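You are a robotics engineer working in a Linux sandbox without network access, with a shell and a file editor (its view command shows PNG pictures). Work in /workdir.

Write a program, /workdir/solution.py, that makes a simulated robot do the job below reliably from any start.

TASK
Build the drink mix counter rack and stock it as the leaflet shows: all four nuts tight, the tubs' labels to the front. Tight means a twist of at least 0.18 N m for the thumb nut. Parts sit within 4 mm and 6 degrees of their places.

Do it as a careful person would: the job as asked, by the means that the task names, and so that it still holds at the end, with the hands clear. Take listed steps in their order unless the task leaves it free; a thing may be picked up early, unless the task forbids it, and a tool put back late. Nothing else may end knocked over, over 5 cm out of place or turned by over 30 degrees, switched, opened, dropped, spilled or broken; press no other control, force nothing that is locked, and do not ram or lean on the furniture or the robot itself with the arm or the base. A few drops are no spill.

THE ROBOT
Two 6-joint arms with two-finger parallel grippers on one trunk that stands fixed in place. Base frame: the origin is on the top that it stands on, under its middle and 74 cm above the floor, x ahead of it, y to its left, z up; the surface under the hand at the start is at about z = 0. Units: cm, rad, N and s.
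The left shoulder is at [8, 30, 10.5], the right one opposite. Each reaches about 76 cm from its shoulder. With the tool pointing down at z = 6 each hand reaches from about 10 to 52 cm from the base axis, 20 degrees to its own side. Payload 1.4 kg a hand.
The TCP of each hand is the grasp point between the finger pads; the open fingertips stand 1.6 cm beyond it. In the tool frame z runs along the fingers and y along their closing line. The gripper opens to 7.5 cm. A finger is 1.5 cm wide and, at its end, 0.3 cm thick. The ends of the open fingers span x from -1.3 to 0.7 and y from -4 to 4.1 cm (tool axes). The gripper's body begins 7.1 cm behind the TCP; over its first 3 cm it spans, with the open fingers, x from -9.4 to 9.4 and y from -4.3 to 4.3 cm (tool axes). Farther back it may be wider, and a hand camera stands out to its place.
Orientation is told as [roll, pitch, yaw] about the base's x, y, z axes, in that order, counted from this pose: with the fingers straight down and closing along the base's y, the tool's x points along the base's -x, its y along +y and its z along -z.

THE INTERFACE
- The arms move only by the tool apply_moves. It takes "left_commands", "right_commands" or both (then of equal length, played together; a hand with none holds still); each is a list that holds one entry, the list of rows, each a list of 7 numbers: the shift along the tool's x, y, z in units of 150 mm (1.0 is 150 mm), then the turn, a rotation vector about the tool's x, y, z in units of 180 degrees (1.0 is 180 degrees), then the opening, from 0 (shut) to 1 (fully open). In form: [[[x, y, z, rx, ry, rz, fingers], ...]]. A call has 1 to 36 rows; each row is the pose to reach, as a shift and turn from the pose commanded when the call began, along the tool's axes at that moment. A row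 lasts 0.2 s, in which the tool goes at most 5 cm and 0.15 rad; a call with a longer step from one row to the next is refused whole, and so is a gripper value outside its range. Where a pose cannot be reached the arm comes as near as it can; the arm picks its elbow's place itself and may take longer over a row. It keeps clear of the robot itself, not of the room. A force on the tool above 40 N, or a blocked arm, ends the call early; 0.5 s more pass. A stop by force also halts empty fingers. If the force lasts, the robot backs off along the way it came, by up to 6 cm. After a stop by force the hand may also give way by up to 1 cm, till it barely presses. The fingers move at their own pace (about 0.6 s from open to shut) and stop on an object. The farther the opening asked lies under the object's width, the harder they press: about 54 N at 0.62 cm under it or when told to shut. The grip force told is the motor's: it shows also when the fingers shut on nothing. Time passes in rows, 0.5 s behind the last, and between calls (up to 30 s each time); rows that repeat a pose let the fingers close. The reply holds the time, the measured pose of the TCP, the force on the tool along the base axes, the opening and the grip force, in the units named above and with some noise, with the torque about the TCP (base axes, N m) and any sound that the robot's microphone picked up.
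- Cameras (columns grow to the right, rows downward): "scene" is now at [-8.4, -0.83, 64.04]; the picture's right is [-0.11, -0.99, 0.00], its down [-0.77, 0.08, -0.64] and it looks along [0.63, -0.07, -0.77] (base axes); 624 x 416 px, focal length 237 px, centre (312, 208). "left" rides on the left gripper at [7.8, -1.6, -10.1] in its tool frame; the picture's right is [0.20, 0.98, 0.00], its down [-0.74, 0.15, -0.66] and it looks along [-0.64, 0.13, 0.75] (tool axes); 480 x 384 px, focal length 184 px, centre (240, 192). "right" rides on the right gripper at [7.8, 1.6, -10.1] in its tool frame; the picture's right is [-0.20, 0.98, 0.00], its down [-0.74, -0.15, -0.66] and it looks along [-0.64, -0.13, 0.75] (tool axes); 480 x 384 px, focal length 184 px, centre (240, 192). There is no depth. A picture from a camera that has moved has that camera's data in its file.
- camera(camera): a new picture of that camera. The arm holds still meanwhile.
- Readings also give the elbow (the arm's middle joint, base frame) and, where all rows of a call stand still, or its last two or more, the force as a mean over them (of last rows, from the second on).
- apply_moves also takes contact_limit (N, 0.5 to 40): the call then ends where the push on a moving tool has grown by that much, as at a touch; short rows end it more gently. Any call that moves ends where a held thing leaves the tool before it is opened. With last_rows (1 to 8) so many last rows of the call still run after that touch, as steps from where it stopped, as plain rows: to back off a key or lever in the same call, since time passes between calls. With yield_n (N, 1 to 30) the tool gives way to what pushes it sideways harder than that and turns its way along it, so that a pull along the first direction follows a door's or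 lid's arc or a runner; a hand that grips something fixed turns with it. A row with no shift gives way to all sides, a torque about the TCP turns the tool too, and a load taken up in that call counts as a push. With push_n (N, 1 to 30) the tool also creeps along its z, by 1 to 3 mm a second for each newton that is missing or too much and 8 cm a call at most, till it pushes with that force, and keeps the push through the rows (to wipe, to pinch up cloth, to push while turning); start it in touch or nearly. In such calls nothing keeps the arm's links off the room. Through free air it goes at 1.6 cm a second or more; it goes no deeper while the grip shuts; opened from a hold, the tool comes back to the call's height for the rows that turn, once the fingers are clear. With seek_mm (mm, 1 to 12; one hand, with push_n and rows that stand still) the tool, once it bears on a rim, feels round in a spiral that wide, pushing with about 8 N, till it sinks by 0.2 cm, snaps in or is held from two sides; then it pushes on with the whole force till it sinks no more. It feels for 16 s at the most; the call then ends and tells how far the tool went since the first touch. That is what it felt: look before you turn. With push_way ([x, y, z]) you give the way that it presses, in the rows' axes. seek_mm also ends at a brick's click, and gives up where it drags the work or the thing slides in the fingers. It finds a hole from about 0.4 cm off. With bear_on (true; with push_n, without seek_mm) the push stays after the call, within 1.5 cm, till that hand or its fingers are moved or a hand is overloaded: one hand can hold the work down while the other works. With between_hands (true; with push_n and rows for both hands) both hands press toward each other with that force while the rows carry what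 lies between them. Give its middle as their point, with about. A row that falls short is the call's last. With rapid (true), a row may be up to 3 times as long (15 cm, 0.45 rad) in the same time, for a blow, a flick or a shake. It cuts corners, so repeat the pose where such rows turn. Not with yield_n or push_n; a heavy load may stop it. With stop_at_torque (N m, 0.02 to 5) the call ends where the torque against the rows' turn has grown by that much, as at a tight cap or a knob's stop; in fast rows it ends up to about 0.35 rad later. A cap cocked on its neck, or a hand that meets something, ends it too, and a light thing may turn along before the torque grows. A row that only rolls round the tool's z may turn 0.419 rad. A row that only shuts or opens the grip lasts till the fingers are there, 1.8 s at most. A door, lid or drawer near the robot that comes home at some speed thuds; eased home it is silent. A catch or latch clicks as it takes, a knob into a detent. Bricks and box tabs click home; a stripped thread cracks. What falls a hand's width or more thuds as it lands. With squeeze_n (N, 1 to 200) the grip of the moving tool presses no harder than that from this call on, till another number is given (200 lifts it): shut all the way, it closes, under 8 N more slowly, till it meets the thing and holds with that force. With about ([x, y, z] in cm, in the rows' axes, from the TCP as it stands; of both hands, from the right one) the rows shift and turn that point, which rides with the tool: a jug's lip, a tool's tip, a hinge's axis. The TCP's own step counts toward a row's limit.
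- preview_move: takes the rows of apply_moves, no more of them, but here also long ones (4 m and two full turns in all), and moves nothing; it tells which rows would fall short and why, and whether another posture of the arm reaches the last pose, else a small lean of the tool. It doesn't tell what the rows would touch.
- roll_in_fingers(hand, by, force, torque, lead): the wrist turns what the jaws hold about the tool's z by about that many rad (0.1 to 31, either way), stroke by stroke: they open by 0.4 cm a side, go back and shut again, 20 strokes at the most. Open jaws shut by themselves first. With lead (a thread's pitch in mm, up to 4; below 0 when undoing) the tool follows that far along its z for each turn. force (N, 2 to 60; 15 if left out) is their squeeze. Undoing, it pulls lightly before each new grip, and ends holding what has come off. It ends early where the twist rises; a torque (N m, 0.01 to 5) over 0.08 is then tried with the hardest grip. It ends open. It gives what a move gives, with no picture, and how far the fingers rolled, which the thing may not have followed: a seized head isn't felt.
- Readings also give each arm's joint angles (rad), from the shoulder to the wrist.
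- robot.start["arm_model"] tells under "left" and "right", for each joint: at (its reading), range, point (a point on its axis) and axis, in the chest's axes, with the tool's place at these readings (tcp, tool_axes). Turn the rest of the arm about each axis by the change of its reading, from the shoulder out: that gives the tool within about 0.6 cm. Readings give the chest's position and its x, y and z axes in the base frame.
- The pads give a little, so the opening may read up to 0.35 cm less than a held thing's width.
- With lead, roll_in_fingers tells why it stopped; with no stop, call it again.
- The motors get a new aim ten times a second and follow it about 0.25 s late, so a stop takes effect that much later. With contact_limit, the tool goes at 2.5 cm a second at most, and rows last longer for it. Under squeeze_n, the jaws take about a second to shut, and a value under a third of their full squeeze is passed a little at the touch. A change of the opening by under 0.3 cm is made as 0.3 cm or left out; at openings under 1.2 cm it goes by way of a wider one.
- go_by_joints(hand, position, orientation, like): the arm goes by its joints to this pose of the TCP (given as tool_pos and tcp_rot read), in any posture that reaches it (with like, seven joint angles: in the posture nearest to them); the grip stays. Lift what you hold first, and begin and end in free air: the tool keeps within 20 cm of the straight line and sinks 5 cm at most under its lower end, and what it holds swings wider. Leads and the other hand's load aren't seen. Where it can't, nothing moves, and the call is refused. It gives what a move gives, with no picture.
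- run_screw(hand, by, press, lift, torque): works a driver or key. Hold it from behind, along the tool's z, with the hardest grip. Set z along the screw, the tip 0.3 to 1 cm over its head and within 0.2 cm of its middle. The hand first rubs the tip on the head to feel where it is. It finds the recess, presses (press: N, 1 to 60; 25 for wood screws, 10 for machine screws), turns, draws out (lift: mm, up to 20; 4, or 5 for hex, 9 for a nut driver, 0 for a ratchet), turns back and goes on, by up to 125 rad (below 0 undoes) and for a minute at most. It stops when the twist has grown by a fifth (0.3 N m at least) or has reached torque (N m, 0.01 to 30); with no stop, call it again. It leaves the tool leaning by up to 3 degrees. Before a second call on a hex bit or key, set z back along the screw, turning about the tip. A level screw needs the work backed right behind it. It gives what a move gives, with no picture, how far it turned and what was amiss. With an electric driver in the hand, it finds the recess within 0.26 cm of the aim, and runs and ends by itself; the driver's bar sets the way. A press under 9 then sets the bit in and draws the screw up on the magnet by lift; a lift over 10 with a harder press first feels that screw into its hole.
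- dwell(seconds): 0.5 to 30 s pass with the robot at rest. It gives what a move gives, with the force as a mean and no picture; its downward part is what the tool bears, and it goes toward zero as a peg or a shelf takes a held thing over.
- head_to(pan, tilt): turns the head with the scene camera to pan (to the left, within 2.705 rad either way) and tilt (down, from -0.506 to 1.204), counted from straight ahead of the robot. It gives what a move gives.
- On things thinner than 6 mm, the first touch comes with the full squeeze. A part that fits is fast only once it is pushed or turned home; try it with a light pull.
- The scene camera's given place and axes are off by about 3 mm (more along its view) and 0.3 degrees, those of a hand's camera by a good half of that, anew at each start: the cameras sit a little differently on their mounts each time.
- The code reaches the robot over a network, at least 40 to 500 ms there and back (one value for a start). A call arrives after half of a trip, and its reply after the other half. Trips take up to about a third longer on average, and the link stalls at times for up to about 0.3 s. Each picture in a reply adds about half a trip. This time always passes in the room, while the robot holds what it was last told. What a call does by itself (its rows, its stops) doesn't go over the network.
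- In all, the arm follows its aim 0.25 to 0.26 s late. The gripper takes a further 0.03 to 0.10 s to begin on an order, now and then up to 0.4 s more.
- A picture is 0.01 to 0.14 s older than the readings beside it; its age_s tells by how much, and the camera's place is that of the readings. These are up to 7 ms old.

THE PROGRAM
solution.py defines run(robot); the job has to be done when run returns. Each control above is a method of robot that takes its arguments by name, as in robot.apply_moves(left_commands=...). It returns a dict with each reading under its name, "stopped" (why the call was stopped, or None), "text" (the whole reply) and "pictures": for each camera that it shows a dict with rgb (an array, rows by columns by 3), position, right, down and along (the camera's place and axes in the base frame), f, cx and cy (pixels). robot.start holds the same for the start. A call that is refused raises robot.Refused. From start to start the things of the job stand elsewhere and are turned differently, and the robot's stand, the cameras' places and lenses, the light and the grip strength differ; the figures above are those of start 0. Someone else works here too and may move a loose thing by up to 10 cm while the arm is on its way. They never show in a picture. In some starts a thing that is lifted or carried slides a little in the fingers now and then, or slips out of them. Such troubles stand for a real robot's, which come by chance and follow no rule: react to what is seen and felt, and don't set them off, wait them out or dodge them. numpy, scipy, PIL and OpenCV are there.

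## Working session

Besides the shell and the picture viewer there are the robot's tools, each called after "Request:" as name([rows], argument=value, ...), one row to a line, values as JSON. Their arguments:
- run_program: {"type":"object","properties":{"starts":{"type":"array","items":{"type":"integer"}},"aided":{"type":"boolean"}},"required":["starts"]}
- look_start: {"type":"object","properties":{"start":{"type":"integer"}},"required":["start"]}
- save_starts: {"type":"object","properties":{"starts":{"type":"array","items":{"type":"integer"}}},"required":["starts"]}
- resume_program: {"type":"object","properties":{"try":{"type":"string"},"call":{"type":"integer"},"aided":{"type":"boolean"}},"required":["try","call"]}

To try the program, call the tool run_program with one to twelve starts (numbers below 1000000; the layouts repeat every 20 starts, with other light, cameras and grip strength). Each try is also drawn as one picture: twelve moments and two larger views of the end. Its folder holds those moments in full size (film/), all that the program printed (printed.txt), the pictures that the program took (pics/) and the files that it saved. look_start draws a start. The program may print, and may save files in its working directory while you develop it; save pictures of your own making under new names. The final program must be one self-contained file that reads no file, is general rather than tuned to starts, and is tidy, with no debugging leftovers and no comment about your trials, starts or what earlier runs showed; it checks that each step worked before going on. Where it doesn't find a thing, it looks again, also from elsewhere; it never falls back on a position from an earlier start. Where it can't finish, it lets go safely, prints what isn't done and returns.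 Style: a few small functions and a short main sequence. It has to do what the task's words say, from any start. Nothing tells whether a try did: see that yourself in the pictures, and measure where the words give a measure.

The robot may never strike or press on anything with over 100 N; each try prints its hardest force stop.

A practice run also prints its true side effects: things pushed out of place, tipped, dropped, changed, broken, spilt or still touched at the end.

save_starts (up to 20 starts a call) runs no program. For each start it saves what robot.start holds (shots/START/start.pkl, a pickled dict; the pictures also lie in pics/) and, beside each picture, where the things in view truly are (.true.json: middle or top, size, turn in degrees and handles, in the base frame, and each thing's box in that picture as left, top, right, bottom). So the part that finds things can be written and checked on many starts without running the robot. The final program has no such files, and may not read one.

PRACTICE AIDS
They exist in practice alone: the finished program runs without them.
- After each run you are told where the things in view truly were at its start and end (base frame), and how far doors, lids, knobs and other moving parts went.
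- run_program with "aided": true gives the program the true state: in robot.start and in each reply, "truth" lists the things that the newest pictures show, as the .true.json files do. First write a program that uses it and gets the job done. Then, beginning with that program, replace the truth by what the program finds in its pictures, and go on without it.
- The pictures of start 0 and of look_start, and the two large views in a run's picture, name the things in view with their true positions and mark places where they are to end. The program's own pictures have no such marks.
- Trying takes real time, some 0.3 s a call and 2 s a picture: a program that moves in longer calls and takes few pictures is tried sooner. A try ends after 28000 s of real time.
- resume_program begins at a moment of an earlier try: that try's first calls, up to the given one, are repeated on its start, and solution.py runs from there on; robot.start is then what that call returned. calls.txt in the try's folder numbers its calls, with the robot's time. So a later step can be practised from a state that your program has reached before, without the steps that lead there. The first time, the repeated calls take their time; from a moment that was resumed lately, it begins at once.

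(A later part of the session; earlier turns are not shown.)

```bash
cd /workdir; cat src/c_arm.py src/d_world.py
```

```text
# ---------------------------------------------------------------- the arms

JOINTS = [0, 1, 3, 4, 5, 6]
FRICTION = np.array([0.18, 0.5, 0.4, 0.2, 0.2, 0.2]) * DEG
FULL_GAP, TIP, LIMBS = 7.5, 1.6, 12
FINGER_HULL = np.array([(x, y, TIP + 0.05) for x in (-0.7, 0.7) for y in (0, 0.3)]
                       + [(x, y, z) for x in (-2.6, 0.9) for y in (0, 2.6) for z in (-5.6, -6.5)])
BODY_HULL = np.array([(x, y, z) for x in (-1, 1.4) for y in (-6.6, 6.6) for z in (-6.6, -11)] + [(2, 0, -12.5)])
FINGER_BALLS = np.array([(x, y, z, r) for y, z, r in ((0.25, 1.25, 0.33), (0.35, 0.3, 0.42), (0.5, -0.9, 0.55))
                         for x in (-0.38, 0.38)] + [(0, 0.8, -2.5, 1.0), (0, 1.1, -4, 1.4), (0, 1.3, -5.8, 1.8)])
BODY_BALLS = np.array([(x, y, -9, 2.2) for x in (-1.5, 1.5) for y in (-3, 0, 3)]
                      + [(0, 0, -12.5, 3.3), (0, 0, -15.5, 3.3), (4.5, 0, -12.5, 1.8)])


class Arm:
    """An arm's kinematics, its calibration and its moves.

    The calibration is: the twists of its foot and of its camera's mount, and for each joint an offset, sag by
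    gravity's torque, play taken up by gravity, play taken up by the last motion, and a passing remainder.
    """
    FOOT, MOUNT, TERMS, PASSING = slice(0, 6), slice(6, 12), slice(12, 42), slice(36, 42)
    REMAINDER = np.array([0.06, 0.04, 0.04, 0.08, 0.08, 0.1]) * DEG

    def __init__(self, robot, belief, side):
        self.robot, self.belief, self.side, self.sign = robot, belief, side, 1 if side == "left" else -1
        start = robot.start
        model, chest = start["arm_model"][side], pose(np.array(start["chest axes"]).T, start["chest position"])
        self.home, self.limits = np.array(model["at"])[JOINTS], np.array(model["range"])[JOINTS]
        self.pivots = carry(chest, model["point"])[JOINTS]
        self.axes = np.array(model["axis"])[JOINTS] @ chest[:3, :3].T
        self.axes /= norm(self.axes, axis=1)[:, None]
        self.screws = np.zeros((6, 4, 4))
        for screw, axis, pivot in zip(self.screws, self.axes, self.pivots):
            screw[:3, :3], screw[:3, 3] = cross_matrix(axis), np.cross(pivot, axis)
        self.tool = chest @ pose(Rotation.from_matrix(np.array(model["tool_axes"]).T).as_matrix(), model["tcp"])
        self.lens = Lens(start["pictures"][side])
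        self.mount = inv(self.read_pose(start)) @ given_pose(start["pictures"][side])
        self.mean = np.zeros(42)
        self.slots = belief.join(self, np.r_[
            spread((1.2, 0.8, 0.5), (0.6, 0.8, 0.3)), spread(0.18, 0.2), np.array([1, 1, 1.2, 2.5, 2, 4]) * DEG,
            np.array([0, 0.1, 0.15, 0.8, 1, 0]) * DEG, np.array([0, 0, 0, 0.15, 0.15, 0]) * DEG,
            np.array([0.1, 0.02, 0.02, 0.03, 0.04, 0.06]) * DEG, self.REMAINDER])
        self.q, self.lead, self.drift = self.home, np.zeros(6), np.zeros(6)
        self.opening, self.held = FULL_GAP, None
        self.read(start)

    # kinematics

    def links(self, Q):
        """For each row of joint angles, how each link has moved from home."""
        angle = (np.atleast_2d(Q) - self.home)[..., None, None]
        moves = np.eye(4) + np.sin(angle) * self.screws + (1 - np.cos(angle)) * (self.screws @ self.screws)
        for k in range(1, 6):
            moves[:, k] = moves[:, k - 1] @ moves[:, k]
        return moves

    def nominal(self, Q):
        return self.links(Q)[:, 5] @ self.tool

    def joint_lines(self, moves):
        turned = moves[..., :3, :3]
        return ((turned @ self.pivots[..., None])[..., 0] + moves[..., :3, 3], (turned @ self.axes[..., None])[..., 0])

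    def error_terms(self, Q, drift=0.0):
        """What the joints' five kinds of error are proportional to."""
        moves = self.links(Q)
        points, axes = self.joint_lines(moves)
        masses = np.stack([(points[:, 1] + points[:, 2]) / 2, (points[:, 2] + points[:, 3]) / 2, points[:, 3],
                           points[:, 4], (moves[:, 5] @ self.tool @ [0, 0, -10, 1])[:, :3]], 1)
        borne = np.triu(np.ones((6, 5)), -1) * [1.3, 1.0, 0.4, 0.4, 0.7]
        levers = borne @ masses - borne.sum(1)[:, None] * points
        torque = (np.cross(levers, [0, 0, -0.098]) * axes).sum(2)
        ones = np.ones_like(torque)
        return np.stack([ones, torque, np.tanh(torque / 0.1), ones * drift, ones], 1)

    def joint_errors(self, Q, drift=0.0):
        return (self.error_terms(Q, drift) * self.mean[self.TERMS].reshape(5, 6)).sum(1)

    def foot(self):
        at = shift(*self.pivots[0])
        return at @ from_twist(self.mean[self.FOOT]) @ inv(at)

    def true_links(self, Q, drift=0.0):
        return self.foot() @ self.links(Q + self.joint_errors(Q, drift))

    def poses(self, Q, drift=0.0):
        return self.true_links(np.atleast_2d(Q), drift)[:, 5] @ self.tool

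    def pose(self):
        return self.poses(self.q, self.drift)[0]

    def jacobian(self):
        J = np.zeros((6, 42))
        points, axes = self.joint_lines(self.true_links(self.q, self.drift))
        by_joint = np.r_[np.cross(points[0], axes[0]).T, axes[0].T]
        J[:, self.FOOT] = adjoint(self.foot() @ shift(*self.pivots[0]))
        J[:, self.TERMS] = np.tile(by_joint, 5) * self.error_terms(self.q, self.drift).ravel()
        whole = np.zeros((6, len(self.belief.cov)))
        whole[:, self.slots] = J
        return whole

    def true_mount(self):
        return self.mount @ from_twist(self.mean[self.MOUNT])

    def camera_pose(self):
        return self.pose() @ self.true_mount()

    def camera_jacobian(self):
        J = self.jacobian()
        J[:, self.slots[self.MOUNT]] = adjoint(self.camera_pose())
        return J

    def nudge(self, change):
        self.mean = self.mean + change

    def solve_nominal(self, targets, seed=None):
        """Joint angles for the nominal arm, and whether they reach the targets."""
        if seed is None:
            wrist = targets[:, :2, 3] - 17 * targets[:, :2, 2] - self.pivots[0, :2]
            bearing = np.arctan2(wrist[:, 1], wrist[:, 0])
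            Q = np.tile([0, 0.3, 1.5, 1.0, np.pi / 2, 0], (len(targets), 1))
            Q[:, 0] = bearing * self.axes[0, 2]
            Q[:, 5] = wrap(np.arctan2(-targets[:, 0, 1], targets[:, 1, 1]) - bearing) * self.sign
        else:
            Q = np.tile(seed, (len(targets), 1))
        for _ in range(18):
            moves = self.links(Q)
            T, (points, axes) = moves[:, 5] @ self.tool, self.joint_lines(moves)
            miss = np.c_[targets[:, :3, 3] - T[:, :3, 3],
                         15 * Rotation.from_matrix(targets[:, :3, :3] @ T[:, :3, :3].transpose(0, 2, 1)).as_rotvec()]
            if abs(miss).max() < 1e-4:
                break
            J = np.concatenate([np.cross(axes, T[:, None, :3, 3] - points), 15 * axes], 2)
            step = np.linalg.solve(J @ J.transpose(0, 2, 1) + 0.05 * np.eye(6), J @ miss[..., None])[..., 0]
            Q = Q + step / np.maximum(1, abs(step).max(1, keepdims=True) / 0.5)
        return wrap(Q), abs(miss).max(1) < 0.02

    def solve(self, targets, seed=None):
        """Motor angles for true tool poses, and each one's room to the joints' ends (below 0: out of reach)."""
        Q, reached = self.solve_nominal(inv(self.foot()) @ np.reshape(targets, (-1, 4, 4)), seed)
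        Q = Q - self.joint_errors(Q - self.joint_errors(Q))
        return Q, np.where(reached, self.room(Q), -1)

    def room(self, Q):
        low, high = self.limits.T + [[0, 0, 0.15, 0, 0.3, 0], [0, 0, 0, 0, -0.3, 0]]
        return np.minimum(Q - low, high - Q).min(-1)

    def bearing(self, place):
        return np.arctan2(place[1] - self.pivots[0, 1], place[0] - self.pivots[0, 0])

    def raised(self, q):
        """Some motor angles that lift the hand from these, tipping it forward as the wrist needs."""
        T = self.poses(q)[0]
        bearing = turn(z=self.bearing(T[:3, 3]))
        Q, room = self.solve([shift(*T[:3, 3]) @ shift(z=up) @ bearing @ turn(y=-tip * up) @ inv(bearing) @ pose(T[:3, :3])
                              for up in (3, 6, 10, 15) for tip in (0, 0.02, 0.045)], q)
        return Q[room > 0]

    def parked(self):
        return self.ahead(self.sign * 97 * DEG, 42, 29, 55 * DEG)

    def ahead(self, bearing, reach, height, pitch):
        """A pose in the arm's own plane."""
        place = self.pivots[0, :2] + reach * np.array([np.cos(bearing), np.sin(bearing)])
        return pointing((*place, height), bearing, pitch)

    def balls(self, Q, gap):
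        """Balls (x, y, z, radius) that stand for the arm, for each row of angles. The fingers' come last."""
        moves = self.true_links(np.atleast_2d(Q))
        points, _ = self.joint_lines(moves)
        shoulder, elbow, wrist = points[:, 1], points[:, 2], points[:, 3]
        forearm = elbow + moves[:, 2, :3, :3] @ self.forearm_offset()
        limbs = [(shoulder + t * (elbow - shoulder), 4.2) for t in (0, 0.25, 0.5, 0.75)] + [(elbow, 5.5)]
        limbs += [(forearm + t * (wrist - forearm), 4.0) for t in (0, 0.2, 0.4, 0.6, 0.8, 1)] + [(points[:, 4], 3.8)]
        fingers = FINGER_BALLS + [0, gap / 2, 0, 0]
        hand = np.r_[BODY_BALLS, [(*self.mount[:3, 3], 2.2)], fingers, fingers * [-1, -1, 1, 1]]
        T = moves[:, 5] @ self.tool
        centres = np.concatenate([np.stack([p for p, _ in limbs], 1),
                                  hand[:, :3] @ T[:, :3, :3].transpose(0, 2, 1) + T[:, None, :3, 3]], 1)
        radii = np.r_[[r for _, r in limbs], hand[:, 3]]
        return np.concatenate([centres, np.broadcast_to(radii[:, None], (len(T), len(radii), 1))], 2)

    def forearm_offset(self):
        """The forearm begins 6 cm beside the elbow's axis."""
        along = self.pivots[3] - self.pivots[2]
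        return carry(turn(*self.axes[2] * -76 * DEG), 6 * along / norm(along))

    def hulls(self, gap):
        """The gripper as its own camera sees it."""
        finger = FINGER_HULL + [0, gap / 2, 0]
        return [carry(inv(self.true_mount()), hull) for hull in (finger, finger * [1, -1, 1], BODY_HULL)]

    def view(self, picture):
        self.note_pose(given_pose(picture) @ inv(self.mount), self.q)
        return View(picture, self, self.hulls(self.gap))

    # readings

    def read_pose(self, reply):
        axes = Rotation.from_euler("xyz", reply[self.side + "_tcp_rot"]).as_matrix()
        return pose(axes, reply[self.side + "_tool_pos"]) @ DOWN

    def read(self, reply):
        self.reply, self.gap = reply, reply[self.side + "_finger_gap"]
        self.note_pose(self.read_pose(reply), np.array(reply[self.side + "_joint angles"])[JOINTS])

    def note_pose(self, T, seed):
        q = self.solve_nominal(T[None], seed)[0][0]
        went, self.q = q - self.q, q
        self.lead = self.lead - went
        self.drift = np.clip(self.drift + went / (0.1 * DEG), -1, 1)
        keep = np.exp(-0.02 - abs(went).max() / 0.1)
        self.mean = np.r_[self.mean[:36], self.mean[self.PASSING] * keep]
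        self.belief.loosen(self.slots[self.PASSING], self.REMAINDER * np.sqrt(1 - keep ** 2), keep)

    def force(self):
        return np.array(self.reply.get(self.side + "_mean force", self.reply[self.side + "_ft_force"]))

    # moves

    def send(self, aims, **options):
        """One call with a row for each set of commanded angles; returns why it was stopped, or None."""
        origin = inv(self.nominal(self.q + self.lead)[0])
        rows = [[*to_twist(origin @ T) / ([15] * 3 + [np.pi] * 3), self.opening / FULL_GAP] for T in self.nominal(aims)]
        reply = self.robot.apply_moves(**{self.side + "_commands": [np.array(rows).tolist()]}, **options)
        self.lead = aims[-1] - self.q
        self.read(reply)
        if reply["stopped"] or "push_n" in options:
            self.lead = np.zeros(6)
        return reply["stopped"]

    def follow(self, path, free=True, **options):
        """Goes through the motor angles of the path, a row each, leading each joint by its friction."""
        aims, last, lead = [], self.q, self.lead
        for q in path:
            going = abs(q - last) > 0.025 * DEG
            lead = np.where(going, np.sign(q - last) * FRICTION, lead)
            last = np.where(going, q, last)
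            aims.append(last + lead)
        for rows in np.array_split(np.array(aims), (len(aims) + 35) // 36):
            before = self.q
            stopped = self.send(rows, **options)
            if stopped:
                return stopped
        if free:
            self.lead = np.where(abs(self.q - before) > 0.1 * DEG, np.clip(self.lead, -FRICTION, FRICTION), self.lead)
            self.lead = np.where(abs(self.q - before) > 2 * DEG, lead, self.lead)
        return None

    def travel(self, corners, speed):
        """Goes along straight lines in joint space, gently starting and stopping, at `speed` cm a row."""
        corners = np.array([self.q, *corners])
        fine = np.concatenate([np.linspace(a, b, 30) for a, b in zip(corners, corners[1:])])
        T = self.nominal(fine)
        turns = (Rotation.from_matrix(T[:-1, :3, :3]).inv() * Rotation.from_matrix(T[1:, :3, :3])).magnitude()
        effort = np.r_[0, np.cumsum(np.maximum(norm(np.diff(T[:, :3, 3], axis=0), axis=1) / speed, turns / 0.115))]
        count = int(effort[-1]) + 3
        pace = np.minimum(1, np.minimum(np.arange(1, count + 1), np.arange(count, 0, -1)) / 2.5)
        marks = np.cumsum(pace) / pace.sum() * effort[-1]
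        return self.follow(np.array([np.interp(marks, effort, column) for column in fine.T]).T)

    def along(self, poses):
        """Motor angles for a chain of true poses that begins near the present one."""
        Q, room = self.solve(np.r_[[self.pose()], poses], None if len(poses) > 12 else self.q)
        if room[-1] < -0.03:
            raise Trouble(f"the {self.side} hand cannot reach that far")
        return Q[1:] + (self.q - Q[0])

    def line(self, target, step=1.0, turn_step=0.1):
        """Motor angles along the straight way to a true pose."""
        here = self.pose()
        way = to_twist(inv(here) @ target)
        count = int(max(norm(way[:3]) / step, norm(way[3:]) / turn_step)) + 1
        return self.along([between(here, target, k / count) for k in range(1, count + 1)])

    def slide(self, target, step=1.0, **options):
        return self.follow(self.line(target, step), **options)

    def advance(self, target, push=6.0):
        """Goes slowly toward the pose, and tells if it touched something on the way."""
        return bool(self.slide(target, 0.35, contact_limit=push))

    def miss(self, target, lever=8.0):
        way = to_twist(inv(self.pose()) @ target)
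        return np.hypot(norm(way[:3]), lever * norm(way[3:]))

    def settle(self, target, within=0.06, lever=8.0):
        """Corrects the pose till it is that near to the target, or four times."""
        for _ in range(4):
            if self.miss(target, lever) > within:
                self.slide(target)

    def grip(self, gap, force=200):
        self.opening = min(gap, FULL_GAP)
        self.send([self.q + self.lead], squeeze_n=force)

    def rest(self, seconds=0.5):
        self.read(self.robot.dwell(seconds=seconds))


# ---------------------------------------------------------------- the scene

ON_TABLE = spread((0.5, 0.5, 0.03), (0.1, 0.1, 2))
JOINT_LEVERS = np.array([35, 35, 25, 18, 18, 8])
POLE = Shape(rounds=[(0.5, 0, 4.8, 0, 2.5), (0, 0, 3.5, 0, 65)])
ARM_PLATE = Shape([[(-3.7, 3.7), (-10.2, 10.2), (0, 0.6)]], rounds=[(0, 0, 5, 0, 8)])


class World:
    """The robot, the parts that have been found, and what else stands in the way."""

    def __init__(self, robot):
        self.robot, self.belief = robot, Belief()
        self.head = Head(self.belief)
        self.arms = self.left, self.right = [Arm(robot, self.belief, side) for side in ("left", "right")]
        self.things, self.right_end, self.left_end = [], -60, 58
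        self.fixtures = [(POLE, np.eye(4))] + [(ARM_PLATE, shift(*arm.pivots[0, :2])) for arm in self.arms]

    def add(self, kind, local, sigma=ON_TABLE, parent=None, flavour=None):
        self.things.append(Thing(self.belief, kind, local, sigma, parent, flavour))
        return self.things[-1]

    def all(self, kind, flavour=None):
        return [t for t in self.things if t.kind == kind and flavour in (None, t.flavour)]

    def other(self, arm):
        return self.left if arm is self.right else self.right

    def solids(self, without=()):
        return [(t.shape, t.pose()) for t in self.things if t not in without and not t.lost]

    def view(self, owner):
        return owner.view(self.robot.camera(camera=owner.side)["pictures"][owner.side])

    def balls_in(self, view):
        return np.concatenate([arm.balls(arm.q, arm.gap)[0, :LIMBS - 2 if arm is view.owner else None]
                               for arm in self.arms])

    def sight(self, view):
        """A function that makes a thing's Sighting in this view."""
        balls = self.balls_in(view)
        return lambda thing: Sighting(view, thing, self.solids(), balls)

    def study(self, view, wanted=()):
        """Fits first the things that are well known, then each of the others, and those that have shifted."""
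        sight, things = self.sight(view), [t for t in self.things if not t.lost]
        sure = [t for t in things if t not in wanted and t.doubt() < 0.45] or things
        seen = fit(self.belief, sight, sure)
        for thing in [*wanted, *[t for t in things if t not in wanted]]:
            if thing not in sure:
                seen |= fit(self.belief, sight, [thing])
            if thing in seen and not seen[thing].fits and (thing in wanted or seen[thing].plain()):
                cov = self.belief.cov.copy()
                thing.loosen(thing.play)
                again = fit(self.belief, sight, [thing], max(0.65, seen[thing].quality + 0.2))
                if again and again[thing].fits:
                    seen |= again
                else:
                    self.belief.cov = cov
        return seen

    def look(self, owner, *wanted):
        return self.study(self.view(owner), wanted)

    def load(self, arm):
        return [t for t in self.things if t.rides_on(arm) and not t.lost]

    def gaps(self, balls, without=()):
        """For each row of balls, its least distance from the parts and fixtures."""
        flat = balls.reshape(-1, 4)
        least = np.full(len(flat), 8.0)
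        for shape, T in self.solids(without) + self.fixtures:
            near = norm(flat[:, :3] - carry(T, shape.centre), axis=1) - flat[:, 3] - shape.radius < least
            if near.any():
                least[near] = np.minimum(least[near], shape.distance(carry(inv(T), flat[near, :3])) - flat[near, 3])
        return least.reshape(balls.shape[:2]).min(1)

    def clearance(self, arm, Q, gap=None, without=(), bare=False):
        """For each row of angles, how near the arm comes to anything; if bare, without its load and the other arm."""
        load = self.load(arm)
        whole = arm.balls(Q, arm.gap if gap is None else gap)
        balls, least = whole[:, 3:], np.inf
        if load and not bare:
            points = np.concatenate([carry(inv(arm.pose()) @ t.pose(), t.shape.points) for t in load])
            T = arm.poses(Q)
            points = np.pad(points @ T[:, :3, :3].transpose(0, 2, 1) + T[:, None, :3, 3], ((0, 0), (0, 0), (0, 1)))
            balls, least = np.concatenate([balls, points], 1), ball_gaps(points, whole[:, :7])
        if not bare:
            other = self.other(arm)
            apart = ball_gaps(balls[:, ::1 + balls.shape[1] // 100], other.balls(other.q, other.gap))
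            least = np.minimum(least, apart - 1.5)
        least = np.minimum(least, (balls[..., 2] - balls[..., 3]).min(1) + 0.1)
        return np.minimum(least, self.gaps(balls, [*without, *load]))

    def go(self, arm, goal, margin=1.8):
        """Moves the arm to these motor angles, round everything that is in the way."""
        for margin in np.array([1, 0.8, 0.6, 0.4]) * margin:
            scatter = RANDOM.normal((0, -0.1, 0, -0.05, 0, 0), (0.3, 0.3, 0.3, 0.3, 0.12, 0.25), (400, 6))
            nodes = np.linspace(arm.q, goal, 400) + scatter * RANDOM.uniform(0.3, 1.4, (400, 1))
            nodes = np.concatenate([nodes, *[arm.raised(q) for q in (arm.q, goal)]])
            corners = find_way(arm.q, goal, nodes[arm.room(nodes) > 0.02], JOINT_LEVERS,
                               lambda Q: self.clearance(arm, Q), margin)
            if corners is not None:
                break
        else:
            raise Trouble(f"the {arm.side} arm finds no free way")
        stopped = arm.travel(corners[1:], 2.6 if self.load(arm) else 3.8)
        if stopped:
            raise Trouble(f"the {arm.side} arm was stopped on its way: {stopped}")

    def park(self, arm):
        if arm.miss(arm.parked()) > 8:
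            self.go(arm, arm.solve(arm.parked())[0][0], 3)

    def work_with(self, arm):
        self.park(self.other(arm))
        return arm

    def fence(self):
        """Marks the leaflet behind the tubs, and the neighbours' things on either side, as being in the way."""
        places = np.array([t.place() for t in self.things if not t.lost])
        row = sorted((t.place() for t in self.all("tub") if not t.lost), key=lambda place: -place[1])[:5]
        self.right_end, self.left_end = places[:, 1].min() - 7, max(41, places[:, 1].max() + 7)
        back = max([48, *[place[0] + 3.5 for place in row]])
        middle = self.all("base")[0].place()[1] + 3
        for box in ([(back, 80), (middle - 18, middle + 24), (0, 32)],
                    [(12, 70), (-90, self.right_end), (0, 7)], [(52, 70), (-90, self.right_end), (0, 32)],
                    [(-5, 60), (self.left_end + 3, 90), (0, 13)], [(30, 60), (self.left_end + 5, 90), (0, 32)]):
            self.fixtures.append((Shape([box], spacing=20), np.eye(4)))


def ball_gaps(some, others):
    """For each row, the least distance between two sets of balls."""
    apart = norm(some[:, :, None, :3] - others[:, None, :, :3], axis=3)
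    return (apart - some[:, :, None, 3] - others[:, None, :, 3]).min((1, 2))


def find_way(start, goal, nodes, weights, clearance, margin):
    """The corners of a short way over the nodes that keeps the margin, save where its ends force it nearer."""
    ends = np.array([start, goal])
    at_ends = np.minimum(clearance(ends), margin) - 0.1

    def free(points):
        from_ends = norm((points[:, None] - ends) * weights, axis=2)
        return clearance(points) >= np.minimum(margin, (at_ends + 0.12 * from_ends).min(1))

    def passable(a, b):
        points = np.linspace(a, b, int(norm((b - a) * weights)) + 3)
        return free(points[::5]).all() and free(points).all()

    if passable(start, goal):
        return ends
    nodes = np.r_[ends, nodes[free(nodes)]]
    lengths, passed = norm((nodes[:, None] - nodes) * weights, axis=2), set()
    tolls = 2 + np.maximum(0, 3 * margin - clearance(nodes))
    for _ in range(500):
        totals, previous = dijkstra(lengths + tolls, indices=1, return_predecessors=True)
        if np.isinf(totals[0]):
            break
        way = [0]
        while way[-1] != 1:
            way.append(previous[way[-1]])
        for a, b in zip(way, way[1:]):
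            if (a, b) not in passed and not passable(nodes[a], nodes[b]):
                lengths[a, b] = lengths[b, a] = np.inf
                tolls[[a, b]] += 2
                break
            passed.add((a, b))
        else:
            return nodes[way]
    return None
```

```bash
cd /workdir; cat src/e_find.py src/f_handle.py
```

```text
# ---------------------------------------------------------------- finding the parts

def grid(*axes):
    return np.array(list(itertools.product(*axes)), float)


def ring(radius, z, count=8):
    return np.array([(radius * np.cos(a), radius * np.sin(a), z) for a in np.arange(count) * 2 * np.pi / count])


# Ranges of log(red / green), log(blue / green) and log(green), each counted from the table's.
TINTS = {"grey": ((-0.2, -0.03), (0.07, 0.4), (-0.15, 0.9)), "dark": ((-0.3, 0), (0.05, 0.45), (-3, -0.1)),
         "white": ((-0.12, 0.03), (0.04, 0.3), (0.2, 1.2)), "teal": ((-2, -0.2), (-0.1, 0.4), (-1.5, 0.3)),
         "brass": ((0.02, 0.4), (-3, -0.35), (-1.3, 0.8)), "fruit": ((-0.12, 0.7), (-3, -0.22), (-0.6, 1))}
IN_HOLDER = [("frame", shift(5.2, 0, PLATE)), ("frame", shift(0, 0, PLATE)), ("sign", planar(-5.2, 0, np.pi / 2, PLATE))]
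PLAY_IN_SLOT = {"frame": spread((0.1, 0.15, 0.03), (0.2, 1.2, 0.5)), "sign": spread((0.4, 0.1, 0.03), (2, 0.2, 0.4))}
# For each kind: a tint, points that show it, and their weight. Points of negative weight must not show it.
PATCHES = {
    "base": [("grey", grid((-8, -4, 0, 4, 8), (-8, -4, 0, 4, 8.5), [PLATE]), 0.6),
             ("dark", grid((-SPAN, SPAN), range(-7, 9, 3), [1.8]), 0.4),
             ("grey", grid((-8, -4, 0, 4, 8), (-11.5, 12), [PLATE]), -0.3)],
    "holder": [("teal", grid([-5.2], range(-11, 12, 2), (3.5, 7.5)), 0.5),
               ("dark", np.r_[grid((0, 5.2), [7.6], range(4, 20, 3)), grid((0, 5.2), range(-7, 8, 3), [3])], 0.5)],
    "shelf": [("white", grid(np.linspace(-11.7, 11.7, 9), (-1.7, 0, 1.7), [0.6]), 1),
              ("white", np.r_[grid((-10.5, 0, 10.5), (-4, 4), [0.4]), grid((-14, 14), (-2, 0, 2), [0.4])], -0.7)],
    "tub": [("fruit", np.r_[ring(1.3, TUB_HEIGHT), ring(1.5, 4.8), ring(1.5, 1)], 1), ("fruit", ring(3.9, 5), -0.4)],
    "nut": [("brass", ring(0.8, 1.3), 1), ("brass", ring(2.4, 1), -0.8)],
}
NEEDED = {"base": 1, "holder": 1, "shelf": 2, "tub": 6, "nut": 4}
TABLE = grid(np.arange(3, 66, 0.6), np.arange(-60, 58, 0.6), [0])


class Colours:
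    """A view's colours, counted from those of the table, and where the arms hide it."""

    def __init__(self, world, view):
        self.view, self.to_camera = view, inv(view.owner.camera_pose())
        arms = np.uint8(~view.free)
        for ball in world.balls_in(view):
            centre = carry(self.to_camera, ball[:3])
            if centre[2] > ball[3]:
                cv2.circle(arms, np.int32(view.project(centre)), int(view.focal * ball[3] / centre[2]), 1, -1)
        self.free = arms == 0
        red, green, blue = np.log(view.smooth + 6).transpose(2, 0, 1)
        self.logs = np.dstack([red - green, blue - green, green])
        values, shown = self.at(self.logs, grid(range(0, 52), range(-40, 40), [0]))
        if shown.any():
            self.logs -= np.median(values[shown], axis=0)

    def at(self, image, points):
        """The image's values at these points of the room, and which of them show."""
        points = carry(self.to_camera, points)
        index = self.view.index(self.view.project(points))
        return image[index], self.free[index] & (points[..., 2] > 3)

    def tint(self, name):
        low, high = np.array(TINTS[name]).T
        return cv2.GaussianBlur(np.float32(((self.logs > low) & (self.logs < high)).all(2)), (0, 0), 0.7)

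    def likely_poses(self, kind, places):
        """The best of these places for that kind of part by colour, each with its best turn and its score."""
        shape, tints = SHAPES[kind], {name: self.tint(name) for name, _, _ in PATCHES[kind]}
        yaws = [0] if shape.round else np.arange(0, 360 if kind == "holder" else 180, 7.5) * DEG
        places = places if shape.round else places[np.unique(np.round(places / 1.3), axis=0, return_index=True)[1]]
        scores = np.zeros((len(places), len(yaws)))
        for (k, yaw), (name, points, weight) in itertools.product(enumerate(yaws), PATCHES[kind]):
            values, shown = self.at(tints[name], places[:, None] + carry(turn(z=yaw), points))
            scores[:, k] += weight * np.where(shown, values, 0.3).mean(1)
        for _ in range(16):
            best, k = np.unravel_index(scores.argmax(), scores.shape)
            if scores[best, k] < 0.3:
                return
            yield shift(*places[best]) @ turn(z=yaws[k]), scores[best, k]
            scores[norm(places - places[best], axis=1) < 2.5] = 0

    def flavour(self, tub):
        values, shown = self.at(self.logs, carry(tub.pose(), tub.shape.points * [0.7, 0.7, 1]))
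        strongest = values[np.argsort(np.where(shown, values[:, 1], 9))[:len(values) // 3]]
        return "orange" if np.median(strongest[:, 0]) > 0.11 else "lemon"

    def front_shows(self, base):
        """Above zero if the orange edge lies where the base's front is taken to be."""
        redness = []
        for side in (-1, 1):
            points = grid(range(-11, 12), side * np.arange(9.1, 10, 0.2), [0.7]).reshape(23, -1, 3)
            values, shown = self.at(self.logs[..., 0] - 0.3 * self.logs[..., 1], carry(base.pose(), points))
            redness.append(np.median(np.where(shown, values, 0.1).max(1)))
        return redness[0] - redness[1]


def search(world, view, thing, within=np.inf):
    """Looks for a part that lies on the table, at most that far from its last place. Tells if it was found."""
    places = TABLE[norm(TABLE[:, :2] - thing.place()[:2], axis=1) < within]
    places = places[(world.right_end - 6 < places[:, 1]) & (places[:, 1] < world.left_end + 6)]
    for other in world.things:
        if not other.lost and not other.rides_on(thing):
            places = places[other.shape.distance(carry(inv(other.pose()), places + [0, 0, 0.3])) > 0.9]
    colours, sight, belief = Colours(world, view), world.sight(view), world.belief
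    group, yaw = [t for t in world.things if t.rides_on(thing)], yaw_of(thing.pose())
    before, results = (belief.means(), belief.cov.copy(), thing.parent, thing.missing), []
    for guess, score in colours.likely_poses(thing.kind, places) if len(places) else ():
        if results and score < max(results)[0] - 1.1:
            break
        if thing.kind == "base" and np.cos(yaw_of(guess) - yaw) < 0:
            guess = guess @ turn(z=np.pi)
        thing.put(None, guess, ON_TABLE * [2, 2, 1, 1, 1, 2.5])
        thing.missing = False
        seen = fit(belief, sight, group).get(thing)
        flavour = colours.flavour(thing) if thing.kind == "tub" else None
        sure = seen and seen.fits and seen.count > 25 and score + seen.quality > (1.66 if thing.kind == "nut" else 1.1)
        if sure and thing.flavour in (None, flavour):
            results.append((score + seen.quality, len(results), belief.means(), belief.cov, flavour))
        belief.set_means(before[0])
        belief.cov, thing.parent, thing.missing = before[1].copy(), *before[2:]
    if results:
        *_, means, belief.cov, thing.flavour = max(results)
        belief.set_means(means)
        thing.parent, thing.missing, thing.label_seen = None, False, False
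    return bool(results)


def survey(world, things, within=np.inf):
    """Searches for these parts with the scene camera, also turning the head. Returns those not found."""
    pan, tilt = world.robot.start["head pan, tilt"]
    for more_pan, more_tilt in ((0, 0), (-0.4, -0.1), (0.4, 0)):
        world.robot.head_to(pan=pan + more_pan, tilt=min(tilt + more_tilt, 1.2))
        view = world.view(world.head)
        world.study(view)
        things = [thing for thing in things if not search(world, view, thing, within)]
        if not things:
            break
    return things


def expect_parts(world):
    """Enters the parts of the job, all still missing. Returns those that lie on the table."""
    parts = [world.add(kind, np.eye(4)) for kind, count in NEEDED.items() for _ in range(count)]
    for kind, local in IN_HOLDER:
        world.add(kind, local, PLAY_IN_SLOT[kind], world.all("holder")[0]).missing = False
    return parts


# ---------------------------------------------------------------- looking

def viewpoints(world, arm, point, distance, margin, count=500):
    """Free motor angles from which the hand's camera has that point in the open half of its picture, and its places."""
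    T = np.array([pointing((0, 0, 0), arm.bearing(point) + yaw, pitch, roll) for yaw, pitch, roll
                  in RANDOM.uniform((-80, -5, -20), (80, 85, 20), (count, 3)) * DEG])
    rays = arm.lens.rays(RANDOM.uniform((170, 70), (310, 140), (count, 2)))
    rays *= distance * RANDOM.uniform(0.85, 1.2, (count, 1)) / norm(rays, axis=1, keepdims=True)
    T[:, :3, 3] = point - (T[:, :3, :3] @ carry(arm.true_mount(), rays)[..., None])[..., 0]
    Q, room = arm.solve(T)
    good = room > 0.08
    if good.any():
        good[good] = world.clearance(arm, Q[good]) > margin
    return Q[good], (T[good] @ arm.true_mount())[:, :3, 3]


def go_and_see(world, arm, points, distance=20, margin=2.5, facing=None):
    """Takes the hand's camera to where these points show, if possible from the side that `facing` points to."""
    middle, other = points.mean(0), world.other(arm)
    for farther in (1, 1.4, 1.9):
        Q, eyes = viewpoints(world, arm, middle, distance * farther, margin)
        if len(Q):
            break
    else:
        raise Trouble(f"the {arm.side} hand finds no place to look from")
    Q, eyes, balls = Q[:60], eyes[:60], other.balls(other.q, other.gap)[0]
    merit = np.array([1 - hidden(eye, points, world.solids(), balls).mean() for eye in eyes])
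    if facing is None:
        merit -= 0.05 * norm(Q - arm.q, axis=1)
    else:
        merit += 0.5 * (eyes - middle) @ facing / norm(eyes - middle, axis=1)
    world.go(arm, Q[merit.argmax()], min(margin, 4))


def top_of(thing):
    return carry(thing.pose(), thing.shape.points[:: 1 + len(thing.shape.points) // 40] + [0, 0, 0.1])


def shows(world, arm, thing):
    """Takes a picture; true if the part is in it, at its place or, if it lies loose, near that."""
    view = world.view(arm)
    seen = world.study(view, [thing]).get(thing)
    return bool(seen and seen.fits) or thing.parent is None and search(world, view, thing, 13)


def nearer_arm(world, place):
    return min(world.arms, key=lambda arm: norm(arm.pivots[0, :2] - place[:2]))


def sweep(world, things):
    """Searches the table for these parts with the hands' cameras. Returns those not found."""
    for x, y in itertools.product((16, 42), (20, 38, 0, -20, -40)):
        if things and world.right_end < y < world.left_end:
            arm = world.work_with(nearer_arm(world, np.array([x, y])))
            go_and_see(world, arm, grid((x - 5, x + 5), (y - 5, y + 5), [1]), 30)
            view = world.view(arm)
            world.study(view)
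            things = [thing for thing in things if not search(world, view, thing)]
    return things


def find_again(world, thing):
    """Looks for a part that is not where it was: near by, then from the head, then everywhere."""
    thing.attach(None)
    thing.missing, last = True, thing.place() * [1, 1, 0]
    arm = world.work_with(nearer_arm(world, last))
    go_and_see(world, arm, last + ring(6, 1.5), 30)
    view = world.view(arm)
    world.study(view)
    if not search(world, view, thing, 16):
        world.park(arm)
        if survey(world, [thing]) and sweep(world, [thing]):
            raise Trouble(f"a {thing} is not to be found")


def calibrate(world, arm):
    """Looks at the parts from several sides, till the arm's model agrees with the pictures."""
    world.work_with(arm)
    targets = sorted((t for t in world.things if not t.parent and not t.lost),
                     key=lambda t: norm(t.place()[:2] - arm.pivots[0, :2]))
    base, good = world.all("base")[0], 0
    for k, target in enumerate([base, base, *targets[:8:2], base, *targets[1:8:2], base]):
        distance, margin = (36, 7) if good < 1 else (27, 5) if good < 3 else (20, 3)
        go_and_see(world, arm, top_of(target), distance, margin, np.array([0, arm.sign * (-1) ** k * 0.6, 0]))
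        view = world.view(arm)
        seen = world.study(view)
        good += sum(s.count for s in seen.values() if s.fits) > 150
        if base in seen and seen[base].fits and Colours(world, view).front_shows(base) < -0.15:
            base.put(None, base.pose() @ turn(z=np.pi), ON_TABLE)
            world.study(view)
        if good >= 7:
            return
    if good < 4:
        raise Trouble(f"the {arm.side} hand's camera does not make out the parts")


# ---------------------------------------------------------------- taking and setting down

# For each kind: its width between the fingers, how much wider they open, and the squeeze.
GRIPS = {"base": (2.14, 1.8, 200), "frame": (1.2, 1.6, 200), "shelf": (5.6, 1.5, 200), "sign": (0.4, 2.0, 200),
         "nut": (2.54, 1.2, 200), "tub": (4.26, 1.2, 25)}
BACK, ABOVE = 6.0, 2.5
IN_HAND = spread(0.15, 1.5)


def touching(point, depth, yaw, pitch):
    """A tool pose whose fingertips reach that far past the point."""
    return pointing(point, yaw * DEG, pitch * DEG) @ shift(z=depth - TIP)


def grasps(kind):
    """Tool poses in the part's frame, each with a cost."""
    around, pairs = range(0, 360, 15), itertools.product
    if kind == "base":
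        return [(touching((x, y, 2.05), 0.7, yaw, pitch), pitch / 60)
                for x, y, yaw, pitch in pairs((-SPAN, SPAN), (-6.5, 0, 7), (-90, 90), (0, 15, 30))]
    if kind == "frame":
        return [(touching((0, 0.2, 9.4), 1.4, 90, pitch), abs(pitch - 30) / 60) for pitch in range(10, 55, 5)]
    if kind == "shelf":
        return [(touching((side * 3, 0, 1.1), 0.8, 90 + side * 90, pitch), pitch / 60)
                for side, pitch in pairs((-1, 1), range(0, 40, 5))]
    if kind == "sign":
        return [(touching((side * x, 0, 6.2), 1.2, 90 + side * 90, pitch), x / 20 + pitch / 100)
                for side, x, pitch in pairs((-1, 1), (2, 4, 6), range(20, 55, 5))]
    if kind == "nut":
        return [(touching((0, 0, 1.1), 0.75, yaw, pitch), pitch / 40) for yaw, pitch in pairs(around, (0, 15, 30, 40))]
    return [(touching((0, 0, 5.4), 1.2, yaw, pitch), pitch / 100) for yaw, pitch in pairs(around, range(0, 55, 10))]


def ease(world, arm, thing, tools, spare=None):
    """How well the arm gets to each of these tool poses to take or leave the part: 0 to 2, or -inf."""
    width, wider, _ = GRIPS[thing.kind]
    tools = np.reshape(tools, (-1, 4, 4))
    Q, room = arm.solve(np.stack([tools, shift(z=ABOVE) @ tools, tools @ shift(z=-ABOVE)], 1))
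    Q, room, clear = Q.reshape(-1, 3, 6), room.reshape(-1, 3).min(1), np.full(len(tools), -1.0)
    if (room > 0.01).any():
        clear[room > 0.01] = world.clearance(arm, Q[room > 0.01].reshape(-1, 6), width + (spare or wider), [thing],
                                             bare=True).reshape(-1, 3).min(1)
    return np.where(clear > 0, np.minimum(room / 0.25, 1) + np.minimum(clear, 1), -np.inf)


def best_plan(world, thing, goals, arms=None, options=None):
    """The best (merit, arm, grasp, goal) for moving the part to one of the goals, which are (pose, cost)."""
    holds, costs = map(np.array, zip(*(options or grasps(thing.kind))))
    poses, goal_costs = map(np.array, zip(*goals))
    plans = [(-np.inf, None, None, None)]
    for arm in arms or world.arms:
        taking = ease(world, arm, thing, thing.pose() @ holds) - costs
        chosen = [k for k in np.argsort(-taking)[:max(8, 1500 // len(poses))] if taking[k] > -np.inf]
        if chosen:
            leaving = ease(world, arm, thing, poses @ holds[chosen, None], RELEASE).reshape(len(chosen), -1)
            merits = taking[chosen, None] + leaving - goal_costs
            k, goal = np.unravel_index(merits.argmax(), merits.shape)
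            plans.append((merits[k, goal], arm, holds[chosen[k]], poses[goal]))
    return max(plans, key=lambda plan: plan[0])


RELEASE = 0.7


def reach(world, arm, *tools):
    """Goes to the first of these tool poses that is free and within reach."""
    Q, room = arm.solve(np.array(tools))
    if room.max() < 0:
        raise Trouble(f"the {arm.side} hand cannot reach there")
    world.go(arm, Q[np.argmax(np.minimum(room, 0.02) * 200 + np.minimum(world.clearance(arm, Q), 0.5))])


def holds_it(arm, thing):
    return -0.45 < arm.gap - GRIPS[thing.kind][0] < 0.3


def take(world, arm, thing, grasp):
    """Grips the part, after looking whether it is still there."""
    width, wider, squeeze = GRIPS[thing.kind]
    world.work_with(arm).grip(width + wider)
    planned = thing.pose() @ grasp
    reach(world, arm, *[planned @ shift(z=-back) for back in (BACK, 4, ABOVE)])
    if not shows(world, arm, thing):
        find_again(world, thing)
        raise Trouble(f"a {thing} was not at its place")
    if norm((thing.pose() @ grasp - planned)[:3] * [10, 10, 10, 1]) > 2.5:
        raise Trouble(f"a {thing} has been moved")
    arm.slide(thing.pose() @ grasp @ shift(z=-ABOVE))
    if not shows(world, arm, thing) or arm.miss(thing.pose() @ grasp @ shift(z=-ABOVE)) > 1.2:
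        raise Trouble(f"a {thing} has been moved")
    arm.settle(thing.pose() @ grasp @ shift(z=-ABOVE + 0.3), 0.15)
    arm.advance(thing.pose() @ grasp)
    if arm.miss(thing.pose() @ grasp) > 0.6:
        raise Trouble(f"the fingers do not get round a {thing}")
    arm.settle(thing.pose() @ grasp, 0.12)
    arm.grip(0, squeeze)
    if not holds_it(arm, thing):
        raise Trouble(f"the fingers missed a {thing}")
    thing.clasp(arm, grasp, IN_HAND)


def let_go(world, arm, thing, parent, play):
    """Leaves the part with its new parent, and draws the hand back."""
    arm.grip(GRIPS[thing.kind][0] + RELEASE)
    thing.attach(parent)
    thing.play = play
    back_off(world, arm)


def back_off(world, arm):
    """Draws the empty hand back by the freest of a few straight ways."""
    here = arm.pose()
    ends = [end for way in (4.5, 3) for end in (here @ shift(z=-way), shift(z=way) @ here,
                                                shift(z=way / 2) @ here @ shift(z=-way / 2) @ turn(y=-0.12))]
    Q, room = arm.solve([between(here, end, part) for end in ends for part in (0.3, 0.6, 1)], arm.q)
    merits = np.minimum(world.clearance(arm, Q), [0.2, 0.5, 1] * len(ends)) + 10 * np.minimum(room, 0)
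    arm.slide(ends[np.argmax(merits.reshape(-1, 3).sum(1) - 0.01 * np.arange(len(ends)))], 0.8)


def check_load(world, arm, thing):
    """Looks how the part lies in the fingers, in which it may have slid."""
    if not holds_it(arm, thing):
        raise Trouble(f"a {thing} slipped out of the fingers")
    thing.loosen(thing.play * 0.3)
    seen = world.look(arm, thing).get(thing)
    return bool(seen and seen.fits)


def carry_over(world, arm, thing, goal, height):
    """Lifts the held part and carries it to that height above the goal, which is a function giving its pose."""
    arm.slide(shift(z=ABOVE) @ arm.pose(), 0.6)
    check_load(world, arm, thing)
    reach(world, arm, *[shift(z=height + more) @ goal() @ inv(thing.mean) for more in (2.5, 1.2, 0.3)])
    check_load(world, arm, thing)


def lay(thing):
    """Tells the filter that the part lies flat on the table."""
    thing.loosen(spread(0.1, 1))
    thing.pin(planar(*thing.place()[:2], yaw_of(thing.pose())), spread((99, 99, 0.03), (0.1, 0.1, 999)))


def move_on_table(world, thing, plan):
    merit, arm, grasp, goal = plan
    if merit == -np.inf:
        raise Trouble(f"neither hand can move a {thing}")
    take(world, arm, thing, grasp)
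    carry_over(world, arm, thing, lambda: goal, 0.5)
    arm.slide(shift(z=0.8) @ goal @ inv(thing.mean))
    arm.advance(shift(z=-0.1) @ goal @ inv(thing.mean))
    let_go(world, arm, thing, None, ON_TABLE)
    lay(thing)
    if not shows(world, arm, thing):
        find_again(world, thing)


def free_spots(world, thing, user, avoid=np.empty((0, 3)), count=25):
    """Poses on the table, with costs, from which that arm can take the part with its fingers straight down."""
    places = grid(np.arange(8, 44, 2.0), np.arange(world.right_end + 4, world.left_end - 4, 2.0), [0])
    distance = norm(places[:, :2] - user.pivots[0, :2], axis=1)
    places = places[(distance > 16) & (distance < 39)]
    yaws = [yaw_of(thing.pose())] if thing.shape.round else yaw_of(thing.pose()) + np.arange(-90, 91, 30) * DEG
    poses = np.array([planar(x, y, yaw) for x, y, _ in places for yaw in yaws])
    points = thing.shape.points[::3] @ poses[:, :3, :3].transpose(0, 2, 1) + poses[:, None, :3, 3]
    room = world.gaps(np.pad(points, ((0, 0), (0, 0), (0, 1))), [thing])
    if len(avoid):
        room = np.minimum(room, KDTree(avoid[:, :2]).query(points[..., :2])[0].min(1) - 1)
    costs = (5 - room) * 0.5 + norm(poses[:, :3, 3] - thing.place(), axis=1) / 40
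    return [(poses[k], costs[k]) for k in np.argsort(costs)[:count * 3:3] if room[k] > 1.5]
```

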